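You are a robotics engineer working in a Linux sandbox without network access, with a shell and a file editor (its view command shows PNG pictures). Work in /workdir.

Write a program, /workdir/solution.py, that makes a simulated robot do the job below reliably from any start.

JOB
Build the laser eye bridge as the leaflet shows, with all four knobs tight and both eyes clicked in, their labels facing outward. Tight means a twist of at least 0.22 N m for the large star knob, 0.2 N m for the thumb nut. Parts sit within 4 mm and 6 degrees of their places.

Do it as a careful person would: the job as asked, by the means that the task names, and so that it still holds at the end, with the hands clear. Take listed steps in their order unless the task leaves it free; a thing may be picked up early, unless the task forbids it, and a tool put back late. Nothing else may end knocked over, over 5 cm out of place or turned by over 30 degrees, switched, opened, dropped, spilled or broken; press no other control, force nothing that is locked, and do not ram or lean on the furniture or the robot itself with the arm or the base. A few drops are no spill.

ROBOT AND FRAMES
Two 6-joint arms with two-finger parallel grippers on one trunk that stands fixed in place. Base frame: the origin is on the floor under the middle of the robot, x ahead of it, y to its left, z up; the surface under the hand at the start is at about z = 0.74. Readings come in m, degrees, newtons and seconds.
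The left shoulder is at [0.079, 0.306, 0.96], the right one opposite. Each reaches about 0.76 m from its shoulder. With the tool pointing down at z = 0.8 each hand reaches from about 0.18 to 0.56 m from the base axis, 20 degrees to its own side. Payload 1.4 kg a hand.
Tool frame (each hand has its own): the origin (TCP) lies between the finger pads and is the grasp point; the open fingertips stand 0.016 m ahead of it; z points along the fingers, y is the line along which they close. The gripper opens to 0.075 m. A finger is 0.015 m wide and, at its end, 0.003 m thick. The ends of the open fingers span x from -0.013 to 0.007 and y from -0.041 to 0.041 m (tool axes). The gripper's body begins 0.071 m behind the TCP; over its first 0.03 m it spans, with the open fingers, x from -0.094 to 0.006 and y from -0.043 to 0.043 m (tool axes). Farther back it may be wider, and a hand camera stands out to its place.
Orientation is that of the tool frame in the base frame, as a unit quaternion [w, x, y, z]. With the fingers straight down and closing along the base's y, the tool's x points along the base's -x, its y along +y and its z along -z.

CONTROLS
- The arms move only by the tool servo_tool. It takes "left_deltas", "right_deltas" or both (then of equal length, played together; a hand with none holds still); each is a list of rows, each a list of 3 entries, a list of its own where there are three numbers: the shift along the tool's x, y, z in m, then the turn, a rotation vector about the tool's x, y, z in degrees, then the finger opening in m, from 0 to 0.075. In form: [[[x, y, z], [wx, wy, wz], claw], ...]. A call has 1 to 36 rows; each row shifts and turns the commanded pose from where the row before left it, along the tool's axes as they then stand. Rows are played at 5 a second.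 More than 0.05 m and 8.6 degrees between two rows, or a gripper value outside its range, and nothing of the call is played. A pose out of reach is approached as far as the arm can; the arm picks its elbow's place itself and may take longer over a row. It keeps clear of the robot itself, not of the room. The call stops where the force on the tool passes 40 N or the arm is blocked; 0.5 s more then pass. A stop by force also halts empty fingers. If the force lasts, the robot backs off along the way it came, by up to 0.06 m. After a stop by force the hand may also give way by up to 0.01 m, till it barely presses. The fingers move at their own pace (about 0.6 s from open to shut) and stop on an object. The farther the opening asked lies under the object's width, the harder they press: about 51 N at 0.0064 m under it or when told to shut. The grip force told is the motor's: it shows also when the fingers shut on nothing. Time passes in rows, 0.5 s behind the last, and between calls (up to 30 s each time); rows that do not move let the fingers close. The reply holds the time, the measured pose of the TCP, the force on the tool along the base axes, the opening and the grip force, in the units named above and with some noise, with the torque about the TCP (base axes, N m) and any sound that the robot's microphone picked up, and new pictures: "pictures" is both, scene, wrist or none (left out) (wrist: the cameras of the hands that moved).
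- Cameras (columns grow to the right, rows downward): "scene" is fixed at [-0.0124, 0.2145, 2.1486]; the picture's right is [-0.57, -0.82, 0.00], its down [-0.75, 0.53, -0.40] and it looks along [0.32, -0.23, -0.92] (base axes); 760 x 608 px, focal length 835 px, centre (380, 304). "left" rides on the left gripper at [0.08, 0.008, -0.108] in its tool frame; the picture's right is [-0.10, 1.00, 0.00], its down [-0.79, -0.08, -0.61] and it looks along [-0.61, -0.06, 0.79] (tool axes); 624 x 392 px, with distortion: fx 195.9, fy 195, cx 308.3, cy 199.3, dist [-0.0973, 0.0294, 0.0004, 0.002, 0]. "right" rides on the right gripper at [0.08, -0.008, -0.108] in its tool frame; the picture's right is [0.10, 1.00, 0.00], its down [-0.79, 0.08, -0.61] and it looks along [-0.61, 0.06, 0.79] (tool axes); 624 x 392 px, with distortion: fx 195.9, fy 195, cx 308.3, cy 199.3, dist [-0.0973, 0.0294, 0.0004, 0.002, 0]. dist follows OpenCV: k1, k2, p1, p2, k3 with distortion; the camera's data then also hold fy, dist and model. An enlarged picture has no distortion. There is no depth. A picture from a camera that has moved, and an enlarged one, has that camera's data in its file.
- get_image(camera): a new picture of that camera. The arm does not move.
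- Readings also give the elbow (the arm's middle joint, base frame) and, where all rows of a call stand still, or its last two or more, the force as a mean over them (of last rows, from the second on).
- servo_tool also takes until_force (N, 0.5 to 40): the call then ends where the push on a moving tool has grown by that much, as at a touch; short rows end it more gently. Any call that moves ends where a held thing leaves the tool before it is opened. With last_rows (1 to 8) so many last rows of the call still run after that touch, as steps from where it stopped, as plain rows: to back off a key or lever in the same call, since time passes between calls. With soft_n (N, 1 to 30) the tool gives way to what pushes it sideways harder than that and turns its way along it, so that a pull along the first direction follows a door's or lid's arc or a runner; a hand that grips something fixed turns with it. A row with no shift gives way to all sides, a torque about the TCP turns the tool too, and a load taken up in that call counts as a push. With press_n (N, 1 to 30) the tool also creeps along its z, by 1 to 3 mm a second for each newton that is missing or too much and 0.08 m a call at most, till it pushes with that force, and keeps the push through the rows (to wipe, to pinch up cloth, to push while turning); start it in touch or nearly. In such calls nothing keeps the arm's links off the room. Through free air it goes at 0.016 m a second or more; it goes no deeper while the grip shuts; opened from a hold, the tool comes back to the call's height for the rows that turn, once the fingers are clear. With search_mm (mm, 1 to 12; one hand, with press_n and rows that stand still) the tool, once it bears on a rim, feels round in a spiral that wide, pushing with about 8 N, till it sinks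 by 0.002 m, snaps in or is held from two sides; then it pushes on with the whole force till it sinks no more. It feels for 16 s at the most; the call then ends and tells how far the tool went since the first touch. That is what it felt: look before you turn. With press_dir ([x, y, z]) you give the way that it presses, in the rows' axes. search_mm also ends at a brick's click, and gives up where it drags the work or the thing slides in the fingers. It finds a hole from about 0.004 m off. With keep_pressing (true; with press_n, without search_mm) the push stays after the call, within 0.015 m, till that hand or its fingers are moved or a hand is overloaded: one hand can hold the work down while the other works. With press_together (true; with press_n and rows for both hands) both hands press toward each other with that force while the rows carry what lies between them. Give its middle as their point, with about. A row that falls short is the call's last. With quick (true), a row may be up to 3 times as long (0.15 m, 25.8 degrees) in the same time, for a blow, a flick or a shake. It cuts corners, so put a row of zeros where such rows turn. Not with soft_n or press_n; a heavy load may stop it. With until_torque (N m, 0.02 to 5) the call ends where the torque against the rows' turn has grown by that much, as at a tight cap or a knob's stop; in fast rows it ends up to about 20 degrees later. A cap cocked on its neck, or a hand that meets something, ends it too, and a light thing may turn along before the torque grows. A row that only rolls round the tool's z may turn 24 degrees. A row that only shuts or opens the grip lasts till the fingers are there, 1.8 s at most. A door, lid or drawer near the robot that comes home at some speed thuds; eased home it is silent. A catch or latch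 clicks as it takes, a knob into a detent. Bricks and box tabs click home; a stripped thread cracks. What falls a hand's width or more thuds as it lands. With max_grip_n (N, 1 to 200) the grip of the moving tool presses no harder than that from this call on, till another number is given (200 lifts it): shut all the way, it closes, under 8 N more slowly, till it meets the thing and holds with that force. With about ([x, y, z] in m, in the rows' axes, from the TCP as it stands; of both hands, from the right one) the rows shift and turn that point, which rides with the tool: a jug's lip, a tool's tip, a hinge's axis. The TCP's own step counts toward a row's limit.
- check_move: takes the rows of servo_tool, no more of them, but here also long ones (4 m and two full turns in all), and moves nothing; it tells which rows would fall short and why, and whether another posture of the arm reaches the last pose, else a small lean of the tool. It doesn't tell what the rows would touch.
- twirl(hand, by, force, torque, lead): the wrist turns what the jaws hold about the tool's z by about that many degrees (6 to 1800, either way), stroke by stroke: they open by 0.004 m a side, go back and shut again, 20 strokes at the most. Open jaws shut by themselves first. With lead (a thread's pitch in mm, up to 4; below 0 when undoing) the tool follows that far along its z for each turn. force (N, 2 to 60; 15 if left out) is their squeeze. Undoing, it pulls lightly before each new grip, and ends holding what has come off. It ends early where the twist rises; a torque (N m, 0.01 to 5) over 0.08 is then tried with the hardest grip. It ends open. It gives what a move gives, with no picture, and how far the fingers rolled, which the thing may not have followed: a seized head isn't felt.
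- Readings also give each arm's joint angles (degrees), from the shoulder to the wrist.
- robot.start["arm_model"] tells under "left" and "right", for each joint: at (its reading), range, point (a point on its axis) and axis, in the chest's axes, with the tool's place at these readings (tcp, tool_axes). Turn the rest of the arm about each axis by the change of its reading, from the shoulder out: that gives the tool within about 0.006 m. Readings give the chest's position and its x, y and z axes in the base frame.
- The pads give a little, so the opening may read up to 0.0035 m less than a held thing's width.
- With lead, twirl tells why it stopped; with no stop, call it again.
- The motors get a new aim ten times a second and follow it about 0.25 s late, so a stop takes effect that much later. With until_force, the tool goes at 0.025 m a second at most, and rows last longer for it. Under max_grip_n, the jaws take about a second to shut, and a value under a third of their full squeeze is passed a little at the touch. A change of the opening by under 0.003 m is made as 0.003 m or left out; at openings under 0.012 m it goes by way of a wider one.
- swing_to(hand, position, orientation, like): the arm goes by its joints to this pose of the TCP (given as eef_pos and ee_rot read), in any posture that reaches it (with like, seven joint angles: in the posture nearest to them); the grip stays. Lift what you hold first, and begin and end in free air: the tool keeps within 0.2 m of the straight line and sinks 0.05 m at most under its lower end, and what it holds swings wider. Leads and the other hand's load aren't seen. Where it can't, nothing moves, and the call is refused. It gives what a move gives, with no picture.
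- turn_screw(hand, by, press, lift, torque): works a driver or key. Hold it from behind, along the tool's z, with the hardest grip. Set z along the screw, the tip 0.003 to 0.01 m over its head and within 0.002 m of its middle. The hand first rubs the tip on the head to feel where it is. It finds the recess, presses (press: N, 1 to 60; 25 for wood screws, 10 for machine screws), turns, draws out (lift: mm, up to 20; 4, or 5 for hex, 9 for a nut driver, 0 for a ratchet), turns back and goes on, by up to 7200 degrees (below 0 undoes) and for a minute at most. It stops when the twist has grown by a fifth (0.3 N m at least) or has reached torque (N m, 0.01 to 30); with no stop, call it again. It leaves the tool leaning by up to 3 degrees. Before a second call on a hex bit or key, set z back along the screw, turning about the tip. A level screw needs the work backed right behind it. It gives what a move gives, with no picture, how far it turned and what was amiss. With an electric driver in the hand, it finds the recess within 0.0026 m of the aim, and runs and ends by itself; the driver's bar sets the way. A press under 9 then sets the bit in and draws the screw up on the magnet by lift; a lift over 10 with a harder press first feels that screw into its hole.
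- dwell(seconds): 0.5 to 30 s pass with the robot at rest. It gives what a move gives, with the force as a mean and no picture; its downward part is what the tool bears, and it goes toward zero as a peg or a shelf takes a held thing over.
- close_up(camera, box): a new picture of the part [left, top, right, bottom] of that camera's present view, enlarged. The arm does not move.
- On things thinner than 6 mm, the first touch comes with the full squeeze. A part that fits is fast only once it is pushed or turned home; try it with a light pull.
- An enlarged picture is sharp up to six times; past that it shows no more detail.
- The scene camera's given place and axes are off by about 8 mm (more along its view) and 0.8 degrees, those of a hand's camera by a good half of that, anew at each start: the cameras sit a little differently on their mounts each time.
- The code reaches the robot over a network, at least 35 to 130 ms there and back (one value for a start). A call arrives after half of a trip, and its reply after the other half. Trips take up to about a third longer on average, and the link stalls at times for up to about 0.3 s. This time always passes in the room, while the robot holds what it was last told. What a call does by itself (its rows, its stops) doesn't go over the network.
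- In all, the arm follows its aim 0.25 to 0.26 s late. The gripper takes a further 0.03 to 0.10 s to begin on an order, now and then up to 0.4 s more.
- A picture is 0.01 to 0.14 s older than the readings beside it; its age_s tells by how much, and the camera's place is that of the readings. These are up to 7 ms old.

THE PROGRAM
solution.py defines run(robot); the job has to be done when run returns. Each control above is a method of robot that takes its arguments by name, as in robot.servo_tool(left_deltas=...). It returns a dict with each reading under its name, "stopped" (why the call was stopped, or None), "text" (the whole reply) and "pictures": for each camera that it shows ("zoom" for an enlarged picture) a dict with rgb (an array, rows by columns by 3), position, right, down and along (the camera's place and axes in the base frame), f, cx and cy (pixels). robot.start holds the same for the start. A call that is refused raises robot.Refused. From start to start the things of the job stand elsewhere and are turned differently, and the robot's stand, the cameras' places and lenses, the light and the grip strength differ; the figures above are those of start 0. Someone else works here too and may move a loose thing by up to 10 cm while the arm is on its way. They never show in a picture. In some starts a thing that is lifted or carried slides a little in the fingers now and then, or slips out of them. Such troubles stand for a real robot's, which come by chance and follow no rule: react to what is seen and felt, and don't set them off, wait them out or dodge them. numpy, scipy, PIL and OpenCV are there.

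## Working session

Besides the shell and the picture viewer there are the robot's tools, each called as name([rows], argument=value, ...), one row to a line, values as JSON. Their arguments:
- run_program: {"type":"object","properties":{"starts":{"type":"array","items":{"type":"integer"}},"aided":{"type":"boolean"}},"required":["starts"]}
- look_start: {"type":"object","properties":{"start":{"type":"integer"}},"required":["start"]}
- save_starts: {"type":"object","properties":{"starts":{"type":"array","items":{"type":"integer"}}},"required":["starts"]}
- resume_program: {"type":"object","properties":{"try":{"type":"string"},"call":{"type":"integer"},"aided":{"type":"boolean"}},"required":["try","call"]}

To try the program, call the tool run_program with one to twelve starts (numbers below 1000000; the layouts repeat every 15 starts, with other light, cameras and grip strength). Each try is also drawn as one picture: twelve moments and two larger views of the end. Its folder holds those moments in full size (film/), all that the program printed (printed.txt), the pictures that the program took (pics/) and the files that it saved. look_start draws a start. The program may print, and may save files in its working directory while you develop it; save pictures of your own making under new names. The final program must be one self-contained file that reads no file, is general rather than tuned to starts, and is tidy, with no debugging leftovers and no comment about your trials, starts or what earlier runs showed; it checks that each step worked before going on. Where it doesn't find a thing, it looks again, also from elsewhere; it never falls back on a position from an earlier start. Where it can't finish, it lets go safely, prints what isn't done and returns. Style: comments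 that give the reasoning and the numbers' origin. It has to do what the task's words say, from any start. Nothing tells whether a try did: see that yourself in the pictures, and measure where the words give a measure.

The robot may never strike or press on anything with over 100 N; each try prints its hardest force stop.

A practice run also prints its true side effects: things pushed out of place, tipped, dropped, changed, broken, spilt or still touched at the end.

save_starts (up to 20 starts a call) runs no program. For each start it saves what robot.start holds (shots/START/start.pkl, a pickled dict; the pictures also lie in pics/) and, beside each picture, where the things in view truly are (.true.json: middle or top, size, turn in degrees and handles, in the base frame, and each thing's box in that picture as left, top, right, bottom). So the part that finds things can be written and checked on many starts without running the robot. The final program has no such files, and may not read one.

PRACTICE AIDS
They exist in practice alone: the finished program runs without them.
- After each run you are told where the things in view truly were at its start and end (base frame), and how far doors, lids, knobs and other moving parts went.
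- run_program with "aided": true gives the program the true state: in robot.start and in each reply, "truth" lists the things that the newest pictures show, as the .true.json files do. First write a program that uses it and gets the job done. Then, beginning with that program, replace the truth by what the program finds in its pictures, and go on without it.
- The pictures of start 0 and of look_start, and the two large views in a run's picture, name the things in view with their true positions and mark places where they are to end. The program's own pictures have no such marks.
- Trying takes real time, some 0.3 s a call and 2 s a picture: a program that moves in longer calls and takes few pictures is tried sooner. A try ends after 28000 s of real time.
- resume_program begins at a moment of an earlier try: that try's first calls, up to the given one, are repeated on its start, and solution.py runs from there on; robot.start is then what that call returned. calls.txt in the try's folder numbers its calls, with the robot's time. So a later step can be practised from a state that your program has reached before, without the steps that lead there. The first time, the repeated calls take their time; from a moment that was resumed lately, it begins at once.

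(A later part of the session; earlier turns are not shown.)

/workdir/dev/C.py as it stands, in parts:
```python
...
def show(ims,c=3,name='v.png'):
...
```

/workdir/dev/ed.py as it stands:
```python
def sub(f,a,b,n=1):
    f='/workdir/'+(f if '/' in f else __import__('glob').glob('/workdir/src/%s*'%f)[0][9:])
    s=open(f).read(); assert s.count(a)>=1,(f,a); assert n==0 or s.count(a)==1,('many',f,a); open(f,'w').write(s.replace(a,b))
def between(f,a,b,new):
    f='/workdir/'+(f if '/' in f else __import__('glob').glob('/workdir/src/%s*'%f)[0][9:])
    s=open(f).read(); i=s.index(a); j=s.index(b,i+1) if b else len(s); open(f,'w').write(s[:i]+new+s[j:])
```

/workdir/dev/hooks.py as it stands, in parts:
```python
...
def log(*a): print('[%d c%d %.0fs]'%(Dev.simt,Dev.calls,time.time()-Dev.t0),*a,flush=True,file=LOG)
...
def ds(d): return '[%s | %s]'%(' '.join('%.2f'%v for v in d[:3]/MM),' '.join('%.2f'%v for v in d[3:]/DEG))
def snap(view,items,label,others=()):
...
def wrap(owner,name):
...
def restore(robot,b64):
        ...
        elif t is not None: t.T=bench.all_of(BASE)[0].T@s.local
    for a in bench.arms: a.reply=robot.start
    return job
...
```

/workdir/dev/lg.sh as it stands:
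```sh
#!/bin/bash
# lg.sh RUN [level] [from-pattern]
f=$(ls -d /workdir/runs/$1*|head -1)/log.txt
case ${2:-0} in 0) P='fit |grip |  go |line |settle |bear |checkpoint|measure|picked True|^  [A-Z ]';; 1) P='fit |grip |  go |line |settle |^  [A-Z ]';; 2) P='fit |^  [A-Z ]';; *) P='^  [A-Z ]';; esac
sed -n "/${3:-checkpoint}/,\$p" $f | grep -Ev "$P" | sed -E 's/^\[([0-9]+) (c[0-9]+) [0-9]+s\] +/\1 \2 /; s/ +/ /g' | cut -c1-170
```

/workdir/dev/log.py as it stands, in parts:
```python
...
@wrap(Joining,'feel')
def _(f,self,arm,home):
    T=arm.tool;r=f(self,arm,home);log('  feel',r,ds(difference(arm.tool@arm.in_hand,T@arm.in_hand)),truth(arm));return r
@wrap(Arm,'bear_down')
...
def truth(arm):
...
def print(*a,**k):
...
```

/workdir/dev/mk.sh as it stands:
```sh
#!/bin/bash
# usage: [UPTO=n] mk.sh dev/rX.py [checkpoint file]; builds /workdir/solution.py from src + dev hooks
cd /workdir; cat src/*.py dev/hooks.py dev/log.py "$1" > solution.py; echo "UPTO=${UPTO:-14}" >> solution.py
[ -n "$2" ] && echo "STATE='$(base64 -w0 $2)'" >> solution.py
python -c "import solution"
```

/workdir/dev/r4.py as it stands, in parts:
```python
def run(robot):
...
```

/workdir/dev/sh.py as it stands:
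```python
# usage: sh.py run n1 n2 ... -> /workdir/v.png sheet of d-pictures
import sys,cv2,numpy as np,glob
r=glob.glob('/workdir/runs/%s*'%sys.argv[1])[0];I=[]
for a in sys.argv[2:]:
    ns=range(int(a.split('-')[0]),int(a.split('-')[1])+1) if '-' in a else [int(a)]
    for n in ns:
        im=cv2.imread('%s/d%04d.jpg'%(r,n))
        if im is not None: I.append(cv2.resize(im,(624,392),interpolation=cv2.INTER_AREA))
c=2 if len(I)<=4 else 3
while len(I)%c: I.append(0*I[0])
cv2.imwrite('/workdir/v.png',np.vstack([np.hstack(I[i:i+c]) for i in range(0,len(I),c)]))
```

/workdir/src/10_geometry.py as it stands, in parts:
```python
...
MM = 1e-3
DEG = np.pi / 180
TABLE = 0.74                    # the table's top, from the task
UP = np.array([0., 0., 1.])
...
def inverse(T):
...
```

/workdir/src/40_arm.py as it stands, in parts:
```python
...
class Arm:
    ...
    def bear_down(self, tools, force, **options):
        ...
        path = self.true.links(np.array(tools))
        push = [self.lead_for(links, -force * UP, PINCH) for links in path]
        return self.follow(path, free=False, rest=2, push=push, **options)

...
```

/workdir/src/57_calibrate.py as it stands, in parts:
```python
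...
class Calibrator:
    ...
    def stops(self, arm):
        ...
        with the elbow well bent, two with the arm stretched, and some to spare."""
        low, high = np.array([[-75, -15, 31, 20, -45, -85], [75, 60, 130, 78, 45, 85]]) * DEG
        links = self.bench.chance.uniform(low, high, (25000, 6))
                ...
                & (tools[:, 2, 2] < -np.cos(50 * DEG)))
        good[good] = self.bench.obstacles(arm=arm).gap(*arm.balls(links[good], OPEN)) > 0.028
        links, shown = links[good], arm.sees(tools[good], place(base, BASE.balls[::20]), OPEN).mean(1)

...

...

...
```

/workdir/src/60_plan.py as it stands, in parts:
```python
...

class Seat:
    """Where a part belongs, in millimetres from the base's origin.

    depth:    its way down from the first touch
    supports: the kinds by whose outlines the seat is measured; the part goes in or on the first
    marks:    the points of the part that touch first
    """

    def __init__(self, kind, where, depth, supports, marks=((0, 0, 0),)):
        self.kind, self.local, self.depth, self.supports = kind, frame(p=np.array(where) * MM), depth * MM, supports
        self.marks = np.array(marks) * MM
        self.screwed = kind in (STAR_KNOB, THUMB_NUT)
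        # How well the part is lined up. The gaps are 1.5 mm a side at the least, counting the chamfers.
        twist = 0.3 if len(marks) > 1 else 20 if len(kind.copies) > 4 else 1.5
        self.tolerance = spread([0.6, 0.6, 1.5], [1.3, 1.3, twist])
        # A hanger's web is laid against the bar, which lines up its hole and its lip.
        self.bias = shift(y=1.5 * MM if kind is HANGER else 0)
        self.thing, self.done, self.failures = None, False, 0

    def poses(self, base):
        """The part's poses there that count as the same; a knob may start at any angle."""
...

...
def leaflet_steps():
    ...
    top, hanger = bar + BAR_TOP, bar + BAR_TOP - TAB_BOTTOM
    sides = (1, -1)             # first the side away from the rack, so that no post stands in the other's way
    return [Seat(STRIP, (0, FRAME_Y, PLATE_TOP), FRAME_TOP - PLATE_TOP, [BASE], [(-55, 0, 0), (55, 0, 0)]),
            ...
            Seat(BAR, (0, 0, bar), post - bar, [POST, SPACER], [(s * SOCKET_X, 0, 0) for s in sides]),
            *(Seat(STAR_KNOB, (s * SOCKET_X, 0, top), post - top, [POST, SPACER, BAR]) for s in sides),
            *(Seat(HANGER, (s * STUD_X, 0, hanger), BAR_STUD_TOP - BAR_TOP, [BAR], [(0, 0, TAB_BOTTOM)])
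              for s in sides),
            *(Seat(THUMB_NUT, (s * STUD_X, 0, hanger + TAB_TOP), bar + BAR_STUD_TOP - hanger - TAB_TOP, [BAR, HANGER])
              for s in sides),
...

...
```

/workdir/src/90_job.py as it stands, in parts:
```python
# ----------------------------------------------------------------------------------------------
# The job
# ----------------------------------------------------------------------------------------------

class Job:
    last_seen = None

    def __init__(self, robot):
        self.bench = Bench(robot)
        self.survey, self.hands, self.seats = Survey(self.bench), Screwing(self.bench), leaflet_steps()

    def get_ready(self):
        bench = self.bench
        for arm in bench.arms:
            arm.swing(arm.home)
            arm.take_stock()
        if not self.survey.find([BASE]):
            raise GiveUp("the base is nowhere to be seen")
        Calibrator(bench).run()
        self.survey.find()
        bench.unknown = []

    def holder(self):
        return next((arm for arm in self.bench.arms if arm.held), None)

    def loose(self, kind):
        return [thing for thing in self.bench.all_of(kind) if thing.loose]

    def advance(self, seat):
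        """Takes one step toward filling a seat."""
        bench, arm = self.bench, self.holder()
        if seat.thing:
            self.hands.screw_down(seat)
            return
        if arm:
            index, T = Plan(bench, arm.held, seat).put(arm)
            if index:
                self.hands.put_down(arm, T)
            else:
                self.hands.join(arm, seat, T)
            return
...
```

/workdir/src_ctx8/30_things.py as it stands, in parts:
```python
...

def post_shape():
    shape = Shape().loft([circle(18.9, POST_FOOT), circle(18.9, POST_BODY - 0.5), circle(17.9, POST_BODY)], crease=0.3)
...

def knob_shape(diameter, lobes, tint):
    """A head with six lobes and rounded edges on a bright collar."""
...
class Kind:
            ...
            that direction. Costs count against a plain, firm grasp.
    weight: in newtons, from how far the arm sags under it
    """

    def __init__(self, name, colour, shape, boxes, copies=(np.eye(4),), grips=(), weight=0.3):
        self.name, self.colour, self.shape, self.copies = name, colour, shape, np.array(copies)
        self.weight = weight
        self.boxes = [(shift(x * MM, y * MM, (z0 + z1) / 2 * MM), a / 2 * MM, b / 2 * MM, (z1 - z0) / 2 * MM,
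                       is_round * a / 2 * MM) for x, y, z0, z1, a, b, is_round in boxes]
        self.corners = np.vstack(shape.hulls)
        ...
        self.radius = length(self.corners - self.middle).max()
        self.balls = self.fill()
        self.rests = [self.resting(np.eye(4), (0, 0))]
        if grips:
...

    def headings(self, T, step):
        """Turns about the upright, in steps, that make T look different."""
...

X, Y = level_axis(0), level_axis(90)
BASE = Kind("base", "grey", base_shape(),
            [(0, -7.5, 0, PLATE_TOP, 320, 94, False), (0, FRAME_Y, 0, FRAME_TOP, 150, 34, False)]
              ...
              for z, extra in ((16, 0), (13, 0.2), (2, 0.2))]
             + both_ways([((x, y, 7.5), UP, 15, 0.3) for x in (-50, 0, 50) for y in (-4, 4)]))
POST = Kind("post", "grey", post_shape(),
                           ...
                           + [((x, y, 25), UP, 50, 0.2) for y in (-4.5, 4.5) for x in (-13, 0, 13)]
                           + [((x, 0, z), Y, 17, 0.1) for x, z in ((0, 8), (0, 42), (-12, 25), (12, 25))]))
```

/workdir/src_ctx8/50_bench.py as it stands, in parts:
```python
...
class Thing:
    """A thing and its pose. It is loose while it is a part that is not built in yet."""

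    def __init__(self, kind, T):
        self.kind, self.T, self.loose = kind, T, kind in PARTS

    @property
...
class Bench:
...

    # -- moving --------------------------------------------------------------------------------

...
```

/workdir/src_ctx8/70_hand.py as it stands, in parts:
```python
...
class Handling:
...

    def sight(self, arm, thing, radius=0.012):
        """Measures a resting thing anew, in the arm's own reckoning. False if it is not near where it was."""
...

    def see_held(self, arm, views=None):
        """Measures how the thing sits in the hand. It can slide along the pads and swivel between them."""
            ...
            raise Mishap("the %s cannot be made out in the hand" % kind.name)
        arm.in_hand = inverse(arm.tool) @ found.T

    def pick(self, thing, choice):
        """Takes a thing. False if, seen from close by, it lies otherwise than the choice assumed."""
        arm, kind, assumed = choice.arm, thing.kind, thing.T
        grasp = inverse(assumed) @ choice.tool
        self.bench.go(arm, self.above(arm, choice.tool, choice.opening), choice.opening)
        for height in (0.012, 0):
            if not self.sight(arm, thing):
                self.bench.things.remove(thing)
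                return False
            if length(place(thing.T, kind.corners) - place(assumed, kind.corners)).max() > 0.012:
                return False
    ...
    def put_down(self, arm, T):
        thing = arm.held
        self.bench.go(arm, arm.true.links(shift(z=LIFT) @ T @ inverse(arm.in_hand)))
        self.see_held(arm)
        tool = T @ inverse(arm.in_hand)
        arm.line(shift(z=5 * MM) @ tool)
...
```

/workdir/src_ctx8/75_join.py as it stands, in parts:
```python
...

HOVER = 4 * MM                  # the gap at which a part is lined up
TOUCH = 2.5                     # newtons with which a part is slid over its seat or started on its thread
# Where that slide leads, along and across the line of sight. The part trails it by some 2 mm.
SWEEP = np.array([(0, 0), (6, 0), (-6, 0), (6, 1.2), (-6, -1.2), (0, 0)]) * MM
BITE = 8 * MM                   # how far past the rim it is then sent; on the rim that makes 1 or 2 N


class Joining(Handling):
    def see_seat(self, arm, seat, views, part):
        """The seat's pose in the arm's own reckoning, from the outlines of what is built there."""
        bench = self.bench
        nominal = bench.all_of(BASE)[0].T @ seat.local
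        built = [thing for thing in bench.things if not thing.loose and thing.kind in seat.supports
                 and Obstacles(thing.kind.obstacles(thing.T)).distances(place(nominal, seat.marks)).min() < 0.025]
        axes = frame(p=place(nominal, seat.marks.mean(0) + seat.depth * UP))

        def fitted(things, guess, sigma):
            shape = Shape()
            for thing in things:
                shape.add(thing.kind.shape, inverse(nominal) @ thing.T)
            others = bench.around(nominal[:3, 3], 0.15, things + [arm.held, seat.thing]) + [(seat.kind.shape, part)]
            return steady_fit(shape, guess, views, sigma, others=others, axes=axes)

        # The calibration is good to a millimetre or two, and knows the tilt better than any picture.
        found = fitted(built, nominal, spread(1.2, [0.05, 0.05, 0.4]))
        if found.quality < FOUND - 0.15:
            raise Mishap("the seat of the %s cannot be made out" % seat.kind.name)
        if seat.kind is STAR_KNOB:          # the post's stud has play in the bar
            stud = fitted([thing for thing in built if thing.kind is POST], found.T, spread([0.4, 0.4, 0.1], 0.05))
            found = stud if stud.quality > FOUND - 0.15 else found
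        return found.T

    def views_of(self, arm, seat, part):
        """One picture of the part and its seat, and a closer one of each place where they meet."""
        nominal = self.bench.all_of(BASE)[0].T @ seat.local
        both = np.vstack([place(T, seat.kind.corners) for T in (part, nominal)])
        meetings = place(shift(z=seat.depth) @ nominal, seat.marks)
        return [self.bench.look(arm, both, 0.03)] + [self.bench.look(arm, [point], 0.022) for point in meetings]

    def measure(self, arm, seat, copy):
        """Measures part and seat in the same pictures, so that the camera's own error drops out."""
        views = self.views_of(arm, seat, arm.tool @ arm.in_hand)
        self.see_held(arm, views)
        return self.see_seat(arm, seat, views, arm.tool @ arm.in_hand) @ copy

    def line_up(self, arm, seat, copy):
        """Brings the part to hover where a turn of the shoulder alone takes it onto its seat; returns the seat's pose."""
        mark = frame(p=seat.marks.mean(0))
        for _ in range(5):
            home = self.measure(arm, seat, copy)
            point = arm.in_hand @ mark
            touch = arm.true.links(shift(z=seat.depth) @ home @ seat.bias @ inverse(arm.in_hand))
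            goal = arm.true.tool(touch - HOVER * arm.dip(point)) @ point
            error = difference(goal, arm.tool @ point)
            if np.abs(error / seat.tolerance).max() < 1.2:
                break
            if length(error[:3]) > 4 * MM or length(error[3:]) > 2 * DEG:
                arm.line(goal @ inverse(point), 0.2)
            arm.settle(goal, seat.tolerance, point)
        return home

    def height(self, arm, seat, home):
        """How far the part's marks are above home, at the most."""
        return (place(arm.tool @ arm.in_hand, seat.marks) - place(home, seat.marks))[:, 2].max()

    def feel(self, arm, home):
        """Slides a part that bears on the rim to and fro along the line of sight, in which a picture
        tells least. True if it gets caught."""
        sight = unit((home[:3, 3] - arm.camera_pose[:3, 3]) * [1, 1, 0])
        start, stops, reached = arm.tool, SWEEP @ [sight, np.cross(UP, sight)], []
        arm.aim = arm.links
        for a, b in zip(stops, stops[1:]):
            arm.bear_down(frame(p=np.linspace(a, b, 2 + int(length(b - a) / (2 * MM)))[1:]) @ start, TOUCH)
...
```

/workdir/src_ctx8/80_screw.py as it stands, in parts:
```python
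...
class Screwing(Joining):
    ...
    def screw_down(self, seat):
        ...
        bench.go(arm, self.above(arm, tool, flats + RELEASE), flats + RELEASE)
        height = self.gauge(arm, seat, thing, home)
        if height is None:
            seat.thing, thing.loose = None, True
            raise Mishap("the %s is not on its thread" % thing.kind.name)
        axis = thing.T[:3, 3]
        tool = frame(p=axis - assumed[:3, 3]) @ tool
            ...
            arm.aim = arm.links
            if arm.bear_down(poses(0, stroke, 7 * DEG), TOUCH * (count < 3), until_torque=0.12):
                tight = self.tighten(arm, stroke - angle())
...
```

View /workdir/v.png

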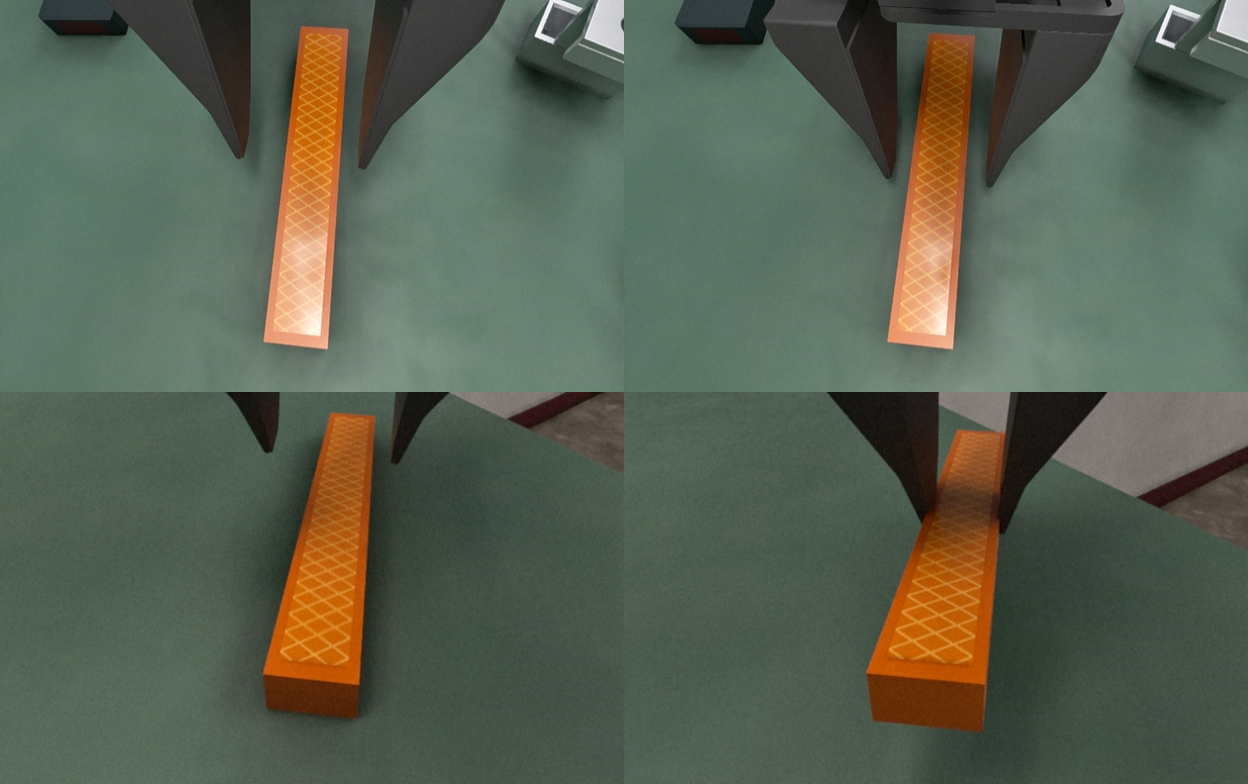

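```bash
cd /workdir && dev/lg.sh 029 3 "checkpoint 1265" | grep -E "fit|measure|feel|PRINT|PICK|gauge" | head -36
```

```text
1869 c1265 PICK thumb nut [558.13 234.62 756.13] left cost 2.4 tilt 45 open 42 pinch [ 0. -0. 21.]
1878 c1268 fit thumb nut q 0.83 n 180 [-0.53 -2.05 -0.58 | -0.13 -0.44 -0.11] pic 832
1879 c1270 fit thumb nut q 0.74 n 170 [0.41 1.62 -0.07 | -0.01 -0.01 0.42] pic 833
1881 c1272 fit thumb nut q 0.77 n 191 [-0.67 0.11 0.24 | -0.52 -0.21 1.49] pic 834
1884 c1275 fit thumb nut q 0.89 n 142 [0.41 -0.15 0.32 | -0.20 -0.12 -0.09] pic 835
1889 c1278 fit thumb nut q 0.97 n 204 [0.14 -0.04 -0.11 | 0.16 0.34 -0.30] pic 836
1889 c1278 fit seat q 0.52 n 696 [1.34 0.51 1.00 | 0.00 0.00 -0.15] pic 838
1889 c1278 measure: part-home [-9.65 0.09 16.81 | 0.39 0.51 -0.42] depth 9.0 seat-nominal [1.34 0.51 1.00 | 0.00 0.00 -0.15]
1892 c1282 fit thumb nut q 0.96 n 200 [0.04 -0.03 -0.02 | -0.16 -0.25 -0.24] pic 840
1892 c1282 fit seat q 0.46 n 719 [0.67 -0.83 0.73 | -0.00 0.00 0.08] pic 842
1892 c1282 measure: part-home [1.53 0.45 14.54 | -0.61 -0.54 -1.03] depth 9.0 seat-nominal [0.67 -0.83 0.73 | -0.00 0.00 0.08]
1893 c1285 fit thumb nut q 0.96 n 203 [-0.01 0.02 0.01 | 0.03 0.07 0.03] pic 844
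1893 c1285 fit seat q 0.51 n 783 [0.84 -1.29 0.41 | -0.00 0.00 0.08] pic 846
1893 c1285 measure: part-home [0.39 -0.42 13.71 | -0.34 -0.32 -2.29] depth 9.0 seat-nominal [0.84 -1.29 0.41 | -0.00 0.00 0.08]
1908 c1293 feel False [-1.05 0.04 -0.42 | -0.38 0.40 0.03] TRUE thumb nut [0.506, -0.045, 0.92] yaw 69.0 tilt 0
1908 c1295 fit thumb nut q 0.94 n 202 [0.19 -0.11 -0.46 | -0.33 -0.47 0.22] pic 848
1908 c1295 fit seat q 0.46 n 651 [-0.31 -0.57 0.04 | 0.01 -0.00 -0.25] pic 850
1908 c1295 measure: part-home [0.53 0.73 7.93 | -0.29 0.08 -1.53] depth 9.0 seat-nominal [-0.31 -0.57 0.04 | 0.01 -0.00 -0.25]
1910 c1298 fit thumb nut q 0.97 n 210 [0.05 -0.02 -0.05 | 0.02 -0.00 0.12] pic 852
1910 c1298 fit seat q 0.47 n 623 [0.92 -0.86 1.45 | 0.00 0.00 -0.17] pic 854
1910 c1298 measure: part-home [-0.08 0.94 7.89 | -0.31 -0.15 -1.51] depth 9.0 seat-nominal [0.92 -0.86 1.45 | 0.00 0.00 -0.17]
1914 c1304 fit thumb nut q 0.97 n 202 [0.03 0.00 0.02 | 0.02 -0.05 -0.01] pic 856
1914 c1304 fit seat q 0.54 n 795 [0.82 -0.79 0.81 | -0.00 0.00 -0.00] pic 858
1914 c1304 measure: part-home [0.34 -0.07 14.34 | -0.55 -0.24 -0.23] depth 9.0 seat-nominal [0.82 -0.79 0.81 | -0.00 0.00 -0.00]
1929 c1312 feel False [-1.79 -0.14 -0.44 | 0.10 0.12 0.50] TRUE thumb nut [0.506, -0.046, 0.92] yaw 71.0 tilt 0
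1929 c1314 fit thumb nut q 0.96 n 206 [0.21 -0.07 -0.06 | -0.16 -0.42 0.10] pic 860
1929 c1314 fit seat q 0.50 n 716 [-0.20 -1.76 -0.03 | 0.00 -0.00 -0.02] pic 862
1929 c1314 measure: part-home [-0.27 0.96 7.97 | -0.13 -0.03 0.50] depth 9.0 seat-nominal [-0.20 -1.76 -0.03 | 0.00 -0.00 -0.02]
1931 c1317 fit thumb nut q 0.98 n 211 [0.05 -0.01 -0.04 | 0.05 0.05 0.07] pic 864
1931 c1317 fit seat q 0.52 n 744 [0.74 -1.88 0.95 | 0.00 0.00 0.10] pic 866
1931 c1317 measure: part-home [-0.83 1.04 8.25 | -0.21 -0.12 0.15] depth 9.0 seat-nominal [0.74 -1.88 0.95 | 0.00 0.00 0.10]
1942 c1329 fit thumb nut q 0.96 n 196 [0.10 -0.07 -0.04 | 0.07 0.02 -0.04] pic 868
1942 c1329 fit seat q 0.55 n 812 [0.96 -1.87 0.54 | 0.00 0.00 0.03] pic 870
1942 c1329 measure: part-home [-0.14 -0.15 13.56 | 0.41 0.39 -0.09] depth 9.0 seat-nominal [0.96 -1.87 0.54 | 0.00 0.00 0.03]
1956 c1337 feel True [-3.08 2.58 -0.32 | 0.38 0.45 0.14] TRUE thumb nut [0.506, -0.045, 0.92] yaw 70.0 tilt 0
1956 c1339 fit thumb nut q 0.96 n 208 [0.37 -0.26 -1.32 | -0.73 -0.70 0.37] pic 872
```

```bash
cd /workdir && python dev/sh.py 029 838 839 846 847
```

```text
(no output)
```

View /workdir/v.png

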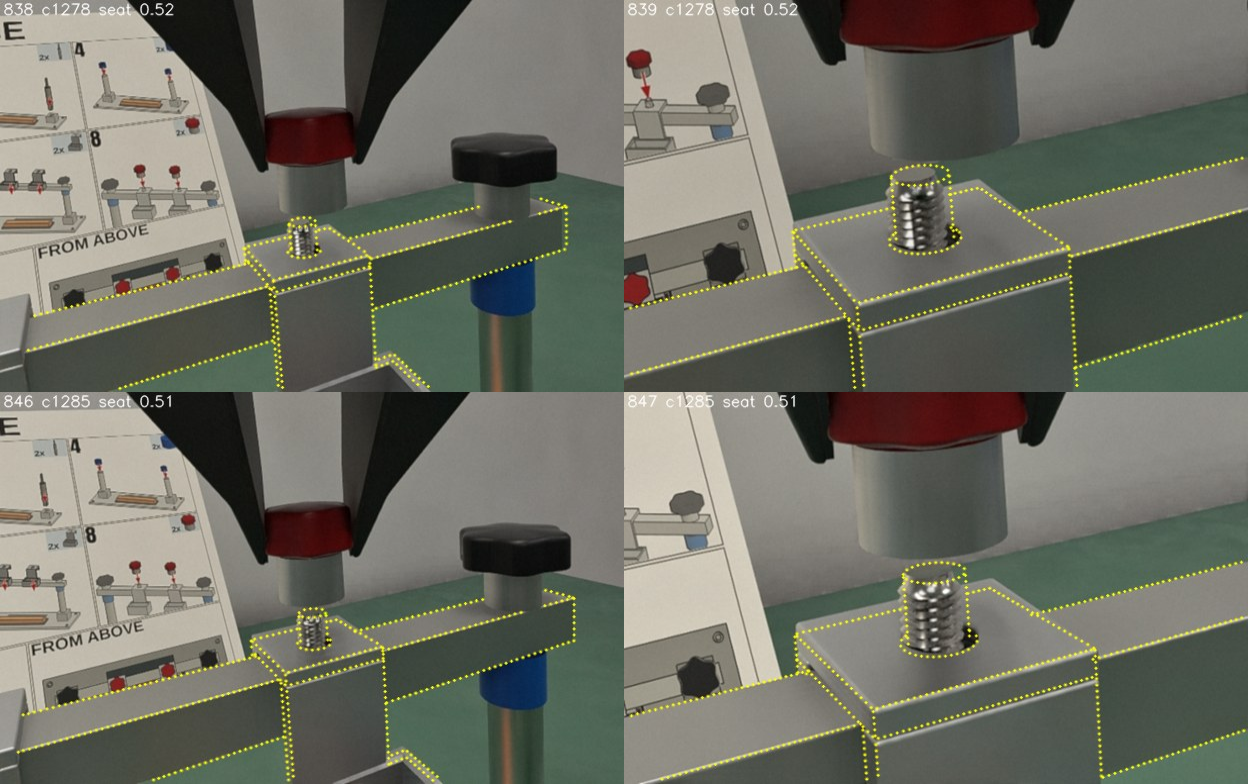

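```bash
cd /workdir && python - <<'EOF'
exec(open('/workdir/dev/ed.py').read())
# ---- things
between('30','def post_shape','def knob_shape','''def stud_shape(bottom, top):
    rings = [circle(7.6, bottom), circle(7.6, top - 1.5), circle(5.9, top)]
    return Shape().loft(rings, 0.3, [0], weight=0.7)


def post_shape():
    shape = stud_shape(POST_BODY, POST_TOP)
    shape.loft([circle(18.9, POST_FOOT), circle(18.9, POST_BODY - 0.5), circle(17.9, POST_BODY)], crease=0.3)
    return shape.loft([rectangle(side, side, z) for side, z in ((8.3, 0), (12, 1.9), (12, POST_FOOT))], skip=[2])


def bar_shape():
    shape = Shape().block(290, -8.9, 8.9, 0, BAR_TOP, crease=0.4)
    for side in (-1, 1):
        shape.mark(circle(9.5, BAR_TOP, side * SOCKET_X), tint=DARK, weight=0.6)
        shape.add(stud_shape(BAR_TOP, BAR_STUD_TOP), shift(side * STUD_X * MM))
    return shape


''')
sub('30','''    weight: in newtons, from how far the arm sags under it
    """

    def __init__(self, name, colour, shape, boxes, copies=(np.eye(4),), grips=(), weight=0.3):
        self.name, self.colour, self.shape, self.copies = name, colour, shape, np.array(copies)
        self.weight = weight
''','''    weight: in newtons, from how far the arm sags under it
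    flips:  the axes of half turns that leave its outline the same, but move its `markings`
    """

    def __init__(self, name, colour, shape, boxes, copies=(np.eye(4),), grips=(), weight=0.3, flips=(), markings=()):
        self.name, self.colour, self.shape, self.copies = name, colour, shape, np.array(copies)
        self.weight, self.markings = weight, markings
''')
sub('30','''        self.balls = self.fill()
''','''        self.flips = np.array([np.eye(4)] + [about(self.middle, turn(axis, np.pi)) for axis in flips])
        self.balls = self.fill()
''')
sub('30','''    def headings(self, T, step):''','''    def settled(self, T):
        """T without the errors of height and tilt, if it is near a way to rest on the table."""
        ups = np.array([R @ rest[2, :3] for rest in self.rests for R in self.copies[:, :3, :3]]) @ T[:3, :3].T
        tilt = Rotation.align_vectors([UP], [ups[ups[:, 2].argmax()]])[0]
        pose = self.resting(frame(tilt.as_matrix()) @ T, place(T, self.middle))
        return pose if tilt.magnitude() < 5 * DEG and length(pose[:3, 3] - T[:3, 3]) < 5 * MM else T

    def headings(self, T, step):''')
sub('30','''X, Y = level_axis(0), level_axis(90)
''','''def marking(pairs, normal, tint, least):
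    return Marking(np.swapaxes(pairs, 0, 1) * MM, normal, np.array(tint), least)


X, Y = level_axis(0), level_axis(90)
# Pairs of points on a marking and beside it. Between them the logarithm of the colour changes
# along `tint`; the least change that counts is under half of what the pictures show.
Marking = namedtuple("Marking", "points normal tint least")
PATTERN = marking([((x, y, 15), (x, np.sign(y) * 10.3, 15)) for x in np.arange(-58, 59, 2.3) for y in (-5, -2, 2, 5)],
                  UP, (-1, 1, 0), 0.06)
LABEL = marking([((x, -8.5, z), (x, -8.5, 50 - z)) for x in range(-10, 11, 4) for z in (32, 36, 40)], -Y, (0, 1, 0), 0.4)
WINDOW = marking([((x, y, 0), (np.sign(x) * 16.5, y, 0)) for x in (-9, -5, 5, 9) for y in (-2, -1, 0, 1, 2)],
                 -UP, (1, -0.5, -0.5), 0.15)
''')
sub('30','''for x in (-50, 0, 50) for y in (-4, 4)]))''','''for x in (-50, 0, 50) for y in (-4, 4)]),
             flips=[0], markings=[PATTERN])''')
sub('30','''for x, z in ((0, 8), (0, 42), (-12, 25), (12, 25))]))''','''for x, z in ((0, 8), (0, 42), (-12, 25), (12, 25))]),
           flips=[0, 1, 2], markings=[LABEL, WINDOW])''')
# ---- bench
sub('50','''    """A thing and its pose. It is loose while it is a part that is not built in yet."""

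    def __init__(self, kind, T):
        self.kind, self.T, self.loose = kind, T, kind in PARTS
''','''    """A thing and its pose. It is loose while it is a part that is not built in yet, and `sure`
    once no flip of that pose is in question."""

    def __init__(self, kind, T):
        self.kind, self.T, self.loose, self.sure = kind, T, kind in PARTS, not kind.markings
''')
sub('50','''    # -- moving ----''','''    def postures(self, arm):
        """Random postures with a fairly upright hand over the table, and their tool poses."""
        low, high = np.array([[-85, -15, 31, 10, -45, -85], [85, 75, 130, 78, 45, 85]]) * DEG
        links = self.chance.uniform(low, high, (40000, 6))
        tools = arm.true.tool(links)
        good = (np.abs(tools[:, 2, 3] - TABLE - 0.18) < 0.14) & (tools[:, 2, 2] < -np.cos(50 * DEG))
        return links[good], tools[good]

    def vantages(self, points, normals, without=(), count=3):
        """Takes a hand to one place after another from which it sees well the points on faces with
        these normals, and yields its arm there."""
        options = []
        for arm in self.arms:
            links, tools = self.postures(arm)
            eyes = (tools @ arm.true.mount)[:, :3, 3]
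            sight = eyes[:, None] - points
            worth = (np.clip((unit(sight) * normals).sum(2), 0.3, 0.65) - 0.3) / np.maximum(length(sight), 0.2)
            best = np.argsort(-worth.mean(1))[:2000]
            worth = worth[best] * arm.sees(tools[best], points, OPEN)
            order = np.argsort(-worth.mean(1))[:400]
            order = order[self.obstacles().gap(*arm.balls(links[best[order]], OPEN)) > 0.025][:80]
            for i, each in zip(best[order], worth[order]):
                for shape, T in self.around(points.mean(0), 0.15, without):
                    each = each * ~shape.hides(place(inverse(T), points), place(inverse(T), eyes[i]))
                options.append((each.mean() - 0.02 * length(links[i] - arm.links), arm, links[i], eyes[i]))
        for _ in range(count):
            if options:
                _, arm, links, eye = max(options, key=lambda option: option[0])
                options = [option for option in options if length(option[3] - eye) > 0.07]
                self.go(arm, links, OPEN)
                yield arm

    # -- moving ----''')
between('57','        low, high = np.array','        good[good] = self.bench','''        (links, tools), base = self.bench.postures(arm), self.base.T
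        good = length((tools - base)[:, :2, 3]) < 0.35
''')
# ---- hand
between('70','    def sight(','    def see_held','''    def sight(self, camera, thing, radius=0.012):
        """Measures a resting thing anew, in the camera's own reckoning, and returns the picture.
        None if the thing is not near where it was."""
        kind, sigma, T = thing.kind, spread([5, 5, 2.5], [1, 1, 6]), thing.kind.settled(thing.T)
        view = self.bench.look(camera, place(T, kind.corners), radius)
        others = self.bench.around(thing.middle, 0.15, [thing])
        found = steady_fit(kind.shape, T, [view], sigma, others=others)
        if found.quality < SURE:
            poses = about(thing.middle, turn(2, np.arange(-3, 4) * min(10 * DEG, 4 * MM / kind.radius))) @ T
            found = max(found, locate(kind.shape, poses, [view], radius, sigma, others), key=lambda f: f.quality)
        if found.quality < FOUND:
            return None
        thing.T = found.T
        return view

    def votes(self, thing, T, view):
        """For each flip of T: 1 for every marking that the picture shows, -1 for one that it should and does not."""
        eye, votes = view.T[:3, 3], np.zeros(len(thing.kind.flips))
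        for (index, pose), mark in itertools.product(enumerate(T @ thing.kind.flips), thing.kind.markings):
            points = place(pose, mark.points)
            shown = view.shows(points) & (unit(eye - points) @ pose[:3, :3] @ mark.normal > np.cos(72 * DEG))
            for shape, other in self.bench.around(pose[:3, 3], 0.15, [thing]):
                shown[shown] = ~shape.hides(place(inverse(other), points[shown]), place(inverse(other), eye))
            if shown.all(0).mean() > 0.3:
                inside, beside = np.log(view.sample(view.project(points[:, shown.all(0)])[0]).mean(1) + 5)
                votes[index] += 1 if (inside - beside) @ mark.tint > mark.least else -1
        return votes

    def orient(self, thing):
        """Tells by its markings which way round a resting thing lies."""
        kind, votes = thing.kind, np.zeros(len(thing.kind.flips))
        faces = [(place(T, mark.points[0].mean(0)), T[:3, :3] @ mark.normal)
                 for T in thing.T @ kind.flips for mark in kind.markings]
        for arm in self.bench.vantages(*np.swapaxes(faces, 0, 1), [thing]):
            view = self.sight(arm, thing)
            if not view:
                self.bench.things.remove(thing)
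                return
            votes += self.votes(thing, thing.T, view)
            if (votes == votes.max()).sum() == 1:
                thing.T, thing.sure = thing.T @ kind.flips[votes.argmax()], True
                return
        raise Mishap("the markings of the %s cannot be made out" % kind.name)

''')
sub('70','''        arm.in_hand = inverse(arm.tool) @ found.T

''','''        arm.in_hand = inverse(arm.tool) @ found.T

    def carry(self, arm, T):
        """Brings the held thing over the pose T, and checks that it still sits in the hand as it did."""
        before, kind = arm.in_hand, arm.held.kind
        self.bench.go(arm, self.above(arm, T @ inverse(before), arm.width))
        self.see_held(arm)
        moved = difference(arm.in_hand @ frame(p=kind.middle), before @ frame(p=kind.middle))
        if length(moved[:3]) > 3 * MM or length(moved[3:]) > 4 * DEG:
            raise Mishap("the %s has slid in the fingers" % kind.name)

''')
sub('70','''        self.bench.go(arm, arm.true.links(shift(z=LIFT) @ T @ inverse(arm.in_hand)))
        self.see_held(arm)
        tool''','''        self.carry(arm, shift(z=0.01) @ T)
        tool''')
# ---- plan
between('60','class Seat:','    def poses(','''class Seat:
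    """Where a part belongs, in millimetres from the base's origin.

    depth:    its way down from the first touch
    supports: the kinds by whose outlines the seat is measured
    marks:    the points of the part that touch first
    """

    def __init__(self, kind, where, depth, supports, marks=((0, 0, 0),)):
        self.kind, self.local, self.depth, self.supports = kind, frame(p=np.array(where) * MM), depth * MM, supports
        self.marks = np.array(marks) * MM
        self.screwed = kind in (STAR_KNOB, THUMB_NUT)
        # A hanger slides down the side of the bar, an eye down the hanger's web.
        self.guided = kind in (HANGER, EYE)
        # How well the part is lined up. The gaps are 1.5 mm a side at the least, counting the chamfers.
        twist = 0.3 if len(marks) > 1 else 20 if len(kind.copies) > 4 else 1.5
        self.tolerance = spread([0.6, 0.6, 1.5], [1.3, 1.3, twist])
        self.thing, self.done = None, False

''')
sub('60','''BAR_STUD_TOP - BAR_TOP, [BAR], [(0, 0, TAB_BOTTOM)])
              for s in sides),''','''BAR_STUD_TOP - BAR_TOP, frames, [(0, 0, TAB_BOTTOM)])
              for s in sides),''')
sub('60','''bar + BAR_STUD_TOP - hanger - TAB_TOP, [BAR, HANGER])''','''bar + BAR_STUD_TOP - hanger - TAB_TOP, frames)''')
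sub('60','''post - top, [POST, SPACER, BAR])''','''post - top, frames)''')
sub('60','''    sides = (1, -1) ''','''    frames = [POST, SPACER, BAR]
    sides = (1, -1) ''')
# ---- join
between('75','HOVER =','    def views_of','''HOVER = 4 * MM                  # the gap at which a part is lined up
TOUCH = 2.5                     # newtons with which a part is slid over its seat or started on its thread
# Where such a slide leads, along and across the line of sight. The part trails it by some 2 mm.
SWEEP = np.array([(6, 0), (-6, 0), (6, 1.2), (-6, -1.2), (0, 0)]) * MM
BITE = 8 * MM                   # how far past the rim a part is sent at first; on the rim that makes 1 or 2 N
CLICK = 30.                     # newtons; by the task a push fit takes up to about 25


class Joining(Handling):
    def nominal(self, seat):
        return self.bench.all_of(BASE)[0].T @ seat.local

    def see_seat(self, arm, seat, views, part):
        """The seat's pose in the arm's own reckoning, from the outlines of what is built there."""
        bench, nominal = self.bench, self.nominal(seat)
        reach = 0.025 if seat.kind is EYE else 0.09
        built = [thing for thing in bench.things if not thing.loose and thing.kind in seat.supports
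                 and Obstacles(thing.kind.obstacles(thing.T)).distances(place(nominal, seat.marks)).min() < reach]
        axes = frame(p=place(nominal, seat.marks.mean(0) + seat.depth * UP))
        shape = Shape()
        for thing in built:
            shape.add(thing.kind.shape, inverse(nominal) @ thing.T)
        others = bench.around(nominal[:3, 3], 0.15, built + [arm.held, seat.thing]) + [(seat.kind.shape, part)]
        # The calibration is good to a millimetre or two, and knows the tilt better than any picture.
        # Only a hanger can stand askew: it has play round its stud, and the posts in their sockets.
        sigma = spread(1.5, [0.5, 0.5, 2] if seat.kind is EYE else [0.05, 0.05, 0.4])
        found = steady_fit(shape, nominal, views, sigma, others=others, axes=axes)
        if found.quality < FOUND - 0.15:
            raise Mishap("the seat of the %s cannot be made out" % seat.kind.name)
        if seat.screwed:                # a post's stud has play in the bar
            stud = fit(stud_shape(1, seat.depth / MM), found.T, views, spread([0.4, 0.4, 0.1], 0.05), SHORT_REACH,
                       others, axes)
            found = stud if stud.quality > FOUND - 0.15 and stud.support > 20 else found
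        return found.T

''')
between('75','    def views_of','','''    def views_of(self, arm, seat, part):
        """One picture of the part and its seat, and a closer one of each place where they meet."""
        both = np.vstack([place(T, seat.kind.corners) for T in (part, self.nominal(seat))])
        meetings = place(shift(z=seat.depth) @ self.nominal(seat), seat.marks)
        return ([self.bench.look(arm, both, 0.06 if seat.kind is HANGER else 0.03)]
                + [self.bench.look(arm, [point], 0.04 if seat.guided else 0.022) for point in meetings])

    def measure(self, arm, seat, copy):
        """Measures part and seat in the same pictures, so that the camera's own error drops out."""
        views, thing = self.views_of(arm, seat, arm.tool @ arm.in_hand), arm.held
        self.see_held(arm, views)
        if self.votes(thing, arm.tool @ arm.in_hand, views[0])[0] < 0:
            thing.sure = False
            raise Mishap("the %s is the wrong way round" % thing.kind.name)
        return self.see_seat(arm, seat, views, arm.tool @ arm.in_hand) @ copy

    def line_up(self, arm, seat, copy):
        """Brings the part to hover where a turn of the shoulder alone takes it onto its seat; returns the seat's pose."""
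        mark = frame(p=seat.marks.mean(0))
        for _ in range(5):
            home = self.measure(arm, seat, copy)
            point = arm.in_hand @ mark
            touch = arm.true.links(shift(z=seat.depth) @ home @ shift(y=-MM * seat.guided) @ inverse(arm.in_hand))
            goal = arm.true.tool(touch - HOVER * arm.dip(point)) @ point
            error = difference(goal, arm.tool @ point)
            if np.abs(error / seat.tolerance).max() < 1.2:
                break
            if length(error[:3]) > 4 * MM or length(error[3:]) > 2 * DEG:
                arm.line(goal @ inverse(point), 0.2)
            arm.settle(goal, seat.tolerance, point)
        return home

    def height(self, arm, seat, home):
        """How far the part's marks are above home, at the most."""
        return (place(arm.tool @ arm.in_hand, seat.marks) - place(home, seat.marks))[:, 2].max()

    def slide(self, arm, start, stops):
        """Slides a part that bears on the rim through level offsets from `start`; returns where it got at each."""
        reached = []
        for a, b in zip([np.zeros(3), *stops], stops):
            arm.bear_down(frame(p=np.linspace(a, b, 2 + int(length(b - a) / (2 * MM)))[1:]) @ start, TOUCH)
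            reached.append(place(arm.tool, arm.in_hand[:3, 3]))
        return reached

    def feel(self, arm, seat, home):
        """Searches along the line of sight, in which a picture tells least. A guided part can only be off
        along the bar."""
        sight = home[:3, 0] if seat.guided else unit((home[:3, 3] - arm.camera_pose[:3, 3]) * [1, 1, 0])
        lean = 2 * MM * home[:3, 1] * seat.guided
        arm.aim = arm.links
        self.slide(arm, arm.tool, SWEEP @ [sight, np.cross(UP, sight)] + lean)

    def caught(self, arm):
        """A knob sinks by less than 2 mm before it meets the thread, too little to tell by sight.
        But then it cannot be slid along the bar, the way in which the bridge sways least."""
        along = 6 * MM * self.bench.all_of(BASE)[0].T[:3, 0]
        arm.aim = arm.links
        there, back, _ = self.slide(arm, arm.tool, [along, -along, 0 * along])
        return length(there - back) < 0.8 * length(along)

    def enter(self, arm, seat, T):
        """Gets the part past the rim of its seat; returns the seat's pose."""
        copy, base = inverse(self.nominal(seat)) @ T, self.bench.all_of(BASE)[0].T
        self.carry(arm, seat.motions(base)[1] @ T)
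        arm.line(seat.motions(base)[1] @ T @ inverse(arm.in_hand))
        for _ in range(4):
            home = self.line_up(arm, seat, copy)
            above = arm.tool
            if seat.guided:
                arm.line(frame(p=3 * MM * home[:3, 1]) @ above, 0.15, free=False)
            way = (self.height(arm, seat, home) - seat.depth + BITE) * arm.dip(arm.in_hand)
            arm.nudge(way, np.linspace(0, 1, 7)[1:], free=False, rest=2)
            for search in (False, True):
                if search:
                    self.feel(arm, seat, home)
                if seat.screwed and not (search and self.caught(arm)):
                    continue
                home = self.measure(arm, seat, copy)
                if self.height(arm, seat, home) < seat.depth - (-MM if seat.screwed else min(3 * MM, seat.depth / 3)):
                    return home
            arm.aim = arm.links
            arm.line(shift(z=3 * MM) @ above, 0.15, free=False)
        raise Mishap("the %s does not go into its seat" % seat.kind.name)

    def lower(self, arm, seat, home):
        """Takes the part the rest of the way, or a knob onto the start of its thread."""
        if seat.kind is POST:           # held lightly, it can swivel and does not wedge
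            arm.grip(arm.width - 0.5 * MM)
        arm.aim = arm.links
        if seat.screwed:
            axis = place(arm.tool, arm.in_hand[:3, 3])
            arm.bear_down(about(axis, turn(2, np.linspace(0, -FIRST_TURN, 16))) @ arm.tool, TOUCH)
            return arm.tool @ arm.in_hand
        arm.line(shift(z=-2 * MM) @ home @ inverse(arm.in_hand), 0.15, free=False, rest=2)
        if seat.kind is EYE:
            self.click(arm)
        return home

    @staticmethod
    def click(arm):
        """Pushes straight down, harder step by step, till a click is heard; then eases off."""
        tool, heard = arm.tool, False
        for force in np.arange(3, CLICK + 7, 3):
            arm.bear_down([tool], force)
            heard = "click" in arm.reply["text"]
            if heard or arm.reply[arm.name + "_contact_force"][2] > CLICK:
                break
        arm.bear_down([arm.tool] * 6, np.linspace(force, 0, 6))
        return heard

    def gauge(self, arm, seat, thing, home):
        """Measures a part that was let go: how high it stands over its seat, or None if it is not upright on it."""
        views = self.views_of(arm, seat, thing.T)
        others = self.bench.around(thing.middle, 0.15, [thing])
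        home = self.see_seat(arm, seat, views, thing.T) @ inverse(self.nominal(seat)) @ home
        guesses = shift(z=np.linspace(0, seat.depth, 2 + int(seat.depth / 0.008))) @ frame(thing.T[:3, :3], home[:3, 3])
        guesses = sorted(guesses, key=lambda T: length(T[:3, 3] - thing.T[:3, 3]))
        fits = []
        for guess, twist in itertools.product(guesses, turns(18)[:3 if seat.screwed else 1]):
            fits.append(steady_fit(thing.kind.shape, guess @ twist, views, spread([1, 1, 2], [2, 2, 5]), others=others))
            if fits[-1].quality > SURE:
                break
        found = max(fits, key=lambda each: each.quality)
        if found.quality < FOUND:
            return None
        thing.T = found.T
        errors = place(found.T, seat.marks) - place(home, seat.marks)
        upright = length(errors[:, :2]).max() < 4 * MM and found.T[:3, 2] @ home[:3, 2] > np.cos(5 * DEG)
        return errors[:, 2].max() if upright else None

    def inspect(self, seat, thing, home, arm=None):
        """Gauges a part from where the arm stands, and if that shows nothing, from elsewhere."""
        points = place(home, thing.kind.balls[::len(thing.kind.balls) // 12])
        toward = unit(UP - 2 * X)           # from the side, where heights show best
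        for arm in itertools.chain([arm] if arm else [], self.bench.vantages(points, toward, [thing], 2)):
            try:
                height = self.gauge(arm, seat, thing, home)
            except Mishap:
                height = None
            if arm.width < OPEN - 3 * MM:
                self.rise(arm)
            if height is not None:
                return height
        return None

    def join(self, arm, seat, T):
        thing = arm.held
        thing.T = self.lower(arm, seat, self.enter(arm, seat, T))
        self.let_go(arm)
        self.accept(seat, thing, T, self.inspect(seat, thing, T, arm))

    @staticmethod
    def accept(seat, thing, home, height):
        if height is None or height > (seat.depth + 2 * MM if seat.screwed else 2.5 * MM):
            raise Mishap("the %s does not sit in its place" % seat.kind.name)
        thing.T = frame(thing.T[:3, :3], home[:3, 3] + height * UP) if seat.screwed else home
        thing.loose, seat.thing, seat.done = False, thing, not seat.screwed
''')
sub('40','''        push = [self.lead_for(links, -force * UP, PINCH) for links in path]''','''        push = [self.lead_for(links, -each * UP, PINCH) for links, each in zip(path, np.broadcast_to(force, len(path)))]''')
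sub('80','''        height = self.gauge(arm, seat, thing, home)
        if height is None:
            seat.thing, thing.loose = None, True
            raise Mishap("the %s is not on its thread" % thing.kind.name)
''','''        height = self.gauge(arm, seat, thing, home)
        if height is None:
            thing.T = assumed
            raise Mishap("the %s cannot be made out on its thread" % thing.kind.name)
''')
sub('80','''            if arm.bear_down(poses(0, stroke, 7 * DEG), TOUCH * (count < 3), until_torque=0.12):''','''            watch = {"until_torque": 0.12} if height < PITCH + descent else {}      # a watched turn is slow
            if arm.bear_down(poses(0, stroke, 7 * DEG), TOUCH * (count < 3), **watch) or arm.twist > TIGHT / 2:''')
sub('80','''        height = self.gauge(arm, seat, thing, home)
        self.rise(arm)
''','''        height = self.inspect(seat, thing, home, arm)
''')
open('/workdir/src/90_job.py','w').write('''# ----------------------------------------------------------------------------------------------
# The job
# ----------------------------------------------------------------------------------------------

TRIES = 40                      # steps, mishaps included, that one seat may take; it needs 2 to 6


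class Job:
    last_seen = None

    def __init__(self, robot):
        self.bench = Bench(robot)
        self.survey, self.hands, self.seats = Survey(self.bench), Screwing(self.bench), leaflet_steps()

    def get_ready(self):
        bench = self.bench
        for arm in bench.arms:
            arm.swing(arm.home)
            arm.take_stock()
        if not self.survey.find([BASE]):
            raise GiveUp("the base is nowhere to be seen")
        Calibrator(bench).run()
        self.survey.find()
        bench.unknown = []

    def holder(self):
        return next((arm for arm in self.bench.arms if arm.held), None)

    def loose(self, kind):
        return [thing for thing in self.bench.all_of(kind) if thing.loose]

    def advance(self, seat):
        """Takes one step toward filling a seat."""
        if seat.thing:
            self.hands.screw_down(seat)
        elif self.holder():
            self.deliver(self.holder(), seat)
        else:
            self.fetch(seat)

    def fetch(self, seat):
        bench = self.bench
        self.survey.scan(bench.scene)           # someone may have moved things
        if not self.loose(seat.kind):
            self.survey.find([seat.kind], self.last_seen)
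        if not self.loose(seat.kind):
            raise GiveUp("the %s is nowhere to be seen" % seat.kind.name)
        unsure = [thing for thing in self.loose(seat.kind) if not thing.sure]
        if unsure:
            self.hands.orient(unsure[0])
            return
        choice, thing = min(((Plan(bench, thing, seat).pick(), thing) for thing in self.loose(seat.kind)),
                            key=lambda pair: pair[0].cost)
        if np.isinf(choice.cost):
            raise GiveUp("the %s is out of reach" % seat.kind.name)
        self.last_seen = thing.middle
        self.hands.pick(thing, choice)

    def deliver(self, arm, seat):
        index, T = Plan(self.bench, arm.held, seat).put(arm, not arm.held.sure)
        self.last_seen = T[:3, 3]
        if index:
            self.hands.put_down(arm, T)
        else:
            self.hands.join(arm, seat, T)

    def recover(self):
        """After a mishap: notes what has left the hands, and draws them back from whatever they touch."""
        bench = self.bench
        reply = bench.robot.dwell(seconds=1)
        for arm in bench.arms:
            arm.take(reply)
            if arm.held and arm.width < 3 * MM:
                self.last_seen = place(arm.tool @ arm.in_hand, arm.held.kind.middle)
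                bench.things.remove(arm.held)
                arm.held = None
            if bench.obstacles().gap(*arm.balls(arm.links, arm.width, arm.load)) < BERTH / 2:
                self.hands.rise(arm)

    def fill(self, seat):
        shaken = False
        for _ in range(TRIES):
            try:
                if shaken:
                    shaken = False
                    self.recover()
                self.advance(seat)
            except Mishap as mishap:
                print("Step not done, as %s; trying again." % mishap)
                shaken = True
            if seat.done:
                return
        raise GiveUp("the %s cannot be put in its place" % seat.kind.name)

    def build(self):
        for seat in self.seats:
            self.fill(seat)
''')
# dev log
sub('dev/log.py','''def _(f,self,arm,home):
    T=arm.tool;r=f(self,arm,home);log('  feel',r,ds(difference(arm.tool@arm.in_hand,T@arm.in_hand)),truth(arm));return r''','''def _(f,self,arm,seat,home):
    T=arm.tool;r=f(self,arm,seat,home);log('  feel',ds(difference(arm.tool@arm.in_hand,T@arm.in_hand)));return r
@wrap(Joining,'slide')
def _(f,self,arm,start,stops):
    r=f(self,arm,start,stops);log('  slide travel',length(np.diff(r,axis=0))/MM,truth(arm) if len(stops)==3 else '');return r
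@wrap(Handling,'votes')
def _(f,self,th,T,view):
    r=f(self,th,T,view)
    if th.kind.markings:
        n=snap(view,[(th.kind.shape,T)],'votes %s'%r);c=[]
        for pose in T@th.kind.flips:
            for m in th.kind.markings:
                P=place(pose,m.points);ok=(view.shows(P)&(unit(view.T[:3,3]-P)@pose[:3,:3]@m.normal>.3)).all(0)
                if ok.mean()>.3: a,b=np.log(view.sample(view.project(P[:,ok])[0]).mean(1)+5);c.append('%.2f/%.2f'%((a-b)@m.tint,m.least))
        log('  votes',th.kind.name,r,*c,'pic',n)
    return r
@wrap(Survey,'scan')
def _(f,self,cam,*a,**k):
    old=list(self.bench.things);f(self,cam,*a,**k);new=self.bench.things
    log('  scan',cam.name,*['-%s %s'%(t.kind.name,(t.middle/MM).round()) for t in old if t not in new],*['+%s %s up%s'%(t.kind.name,(t.middle/MM).round(),t.T[2,:3].round(1)) for t in new if t not in old])''')
sub('dev/hooks.py','''    for a in bench.arms: a.reply=robot.start''','''    for t in bench.things: t.__dict__.setdefault('sure',not(t.loose and t.kind.markings))
    for a in bench.arms: a.reply=robot.start;a.calibrate(a.true.x)''')
EOF
dev/mk.sh dev/r4.py runs/029_start2/ck1265.bin; grep -n "sound\|heard" runs/029_start2/log.txt runs/019_start0/log.txt runs/01[1-7]*/log.txt 2>/dev/null| head -5
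```

```text
(no output)
```

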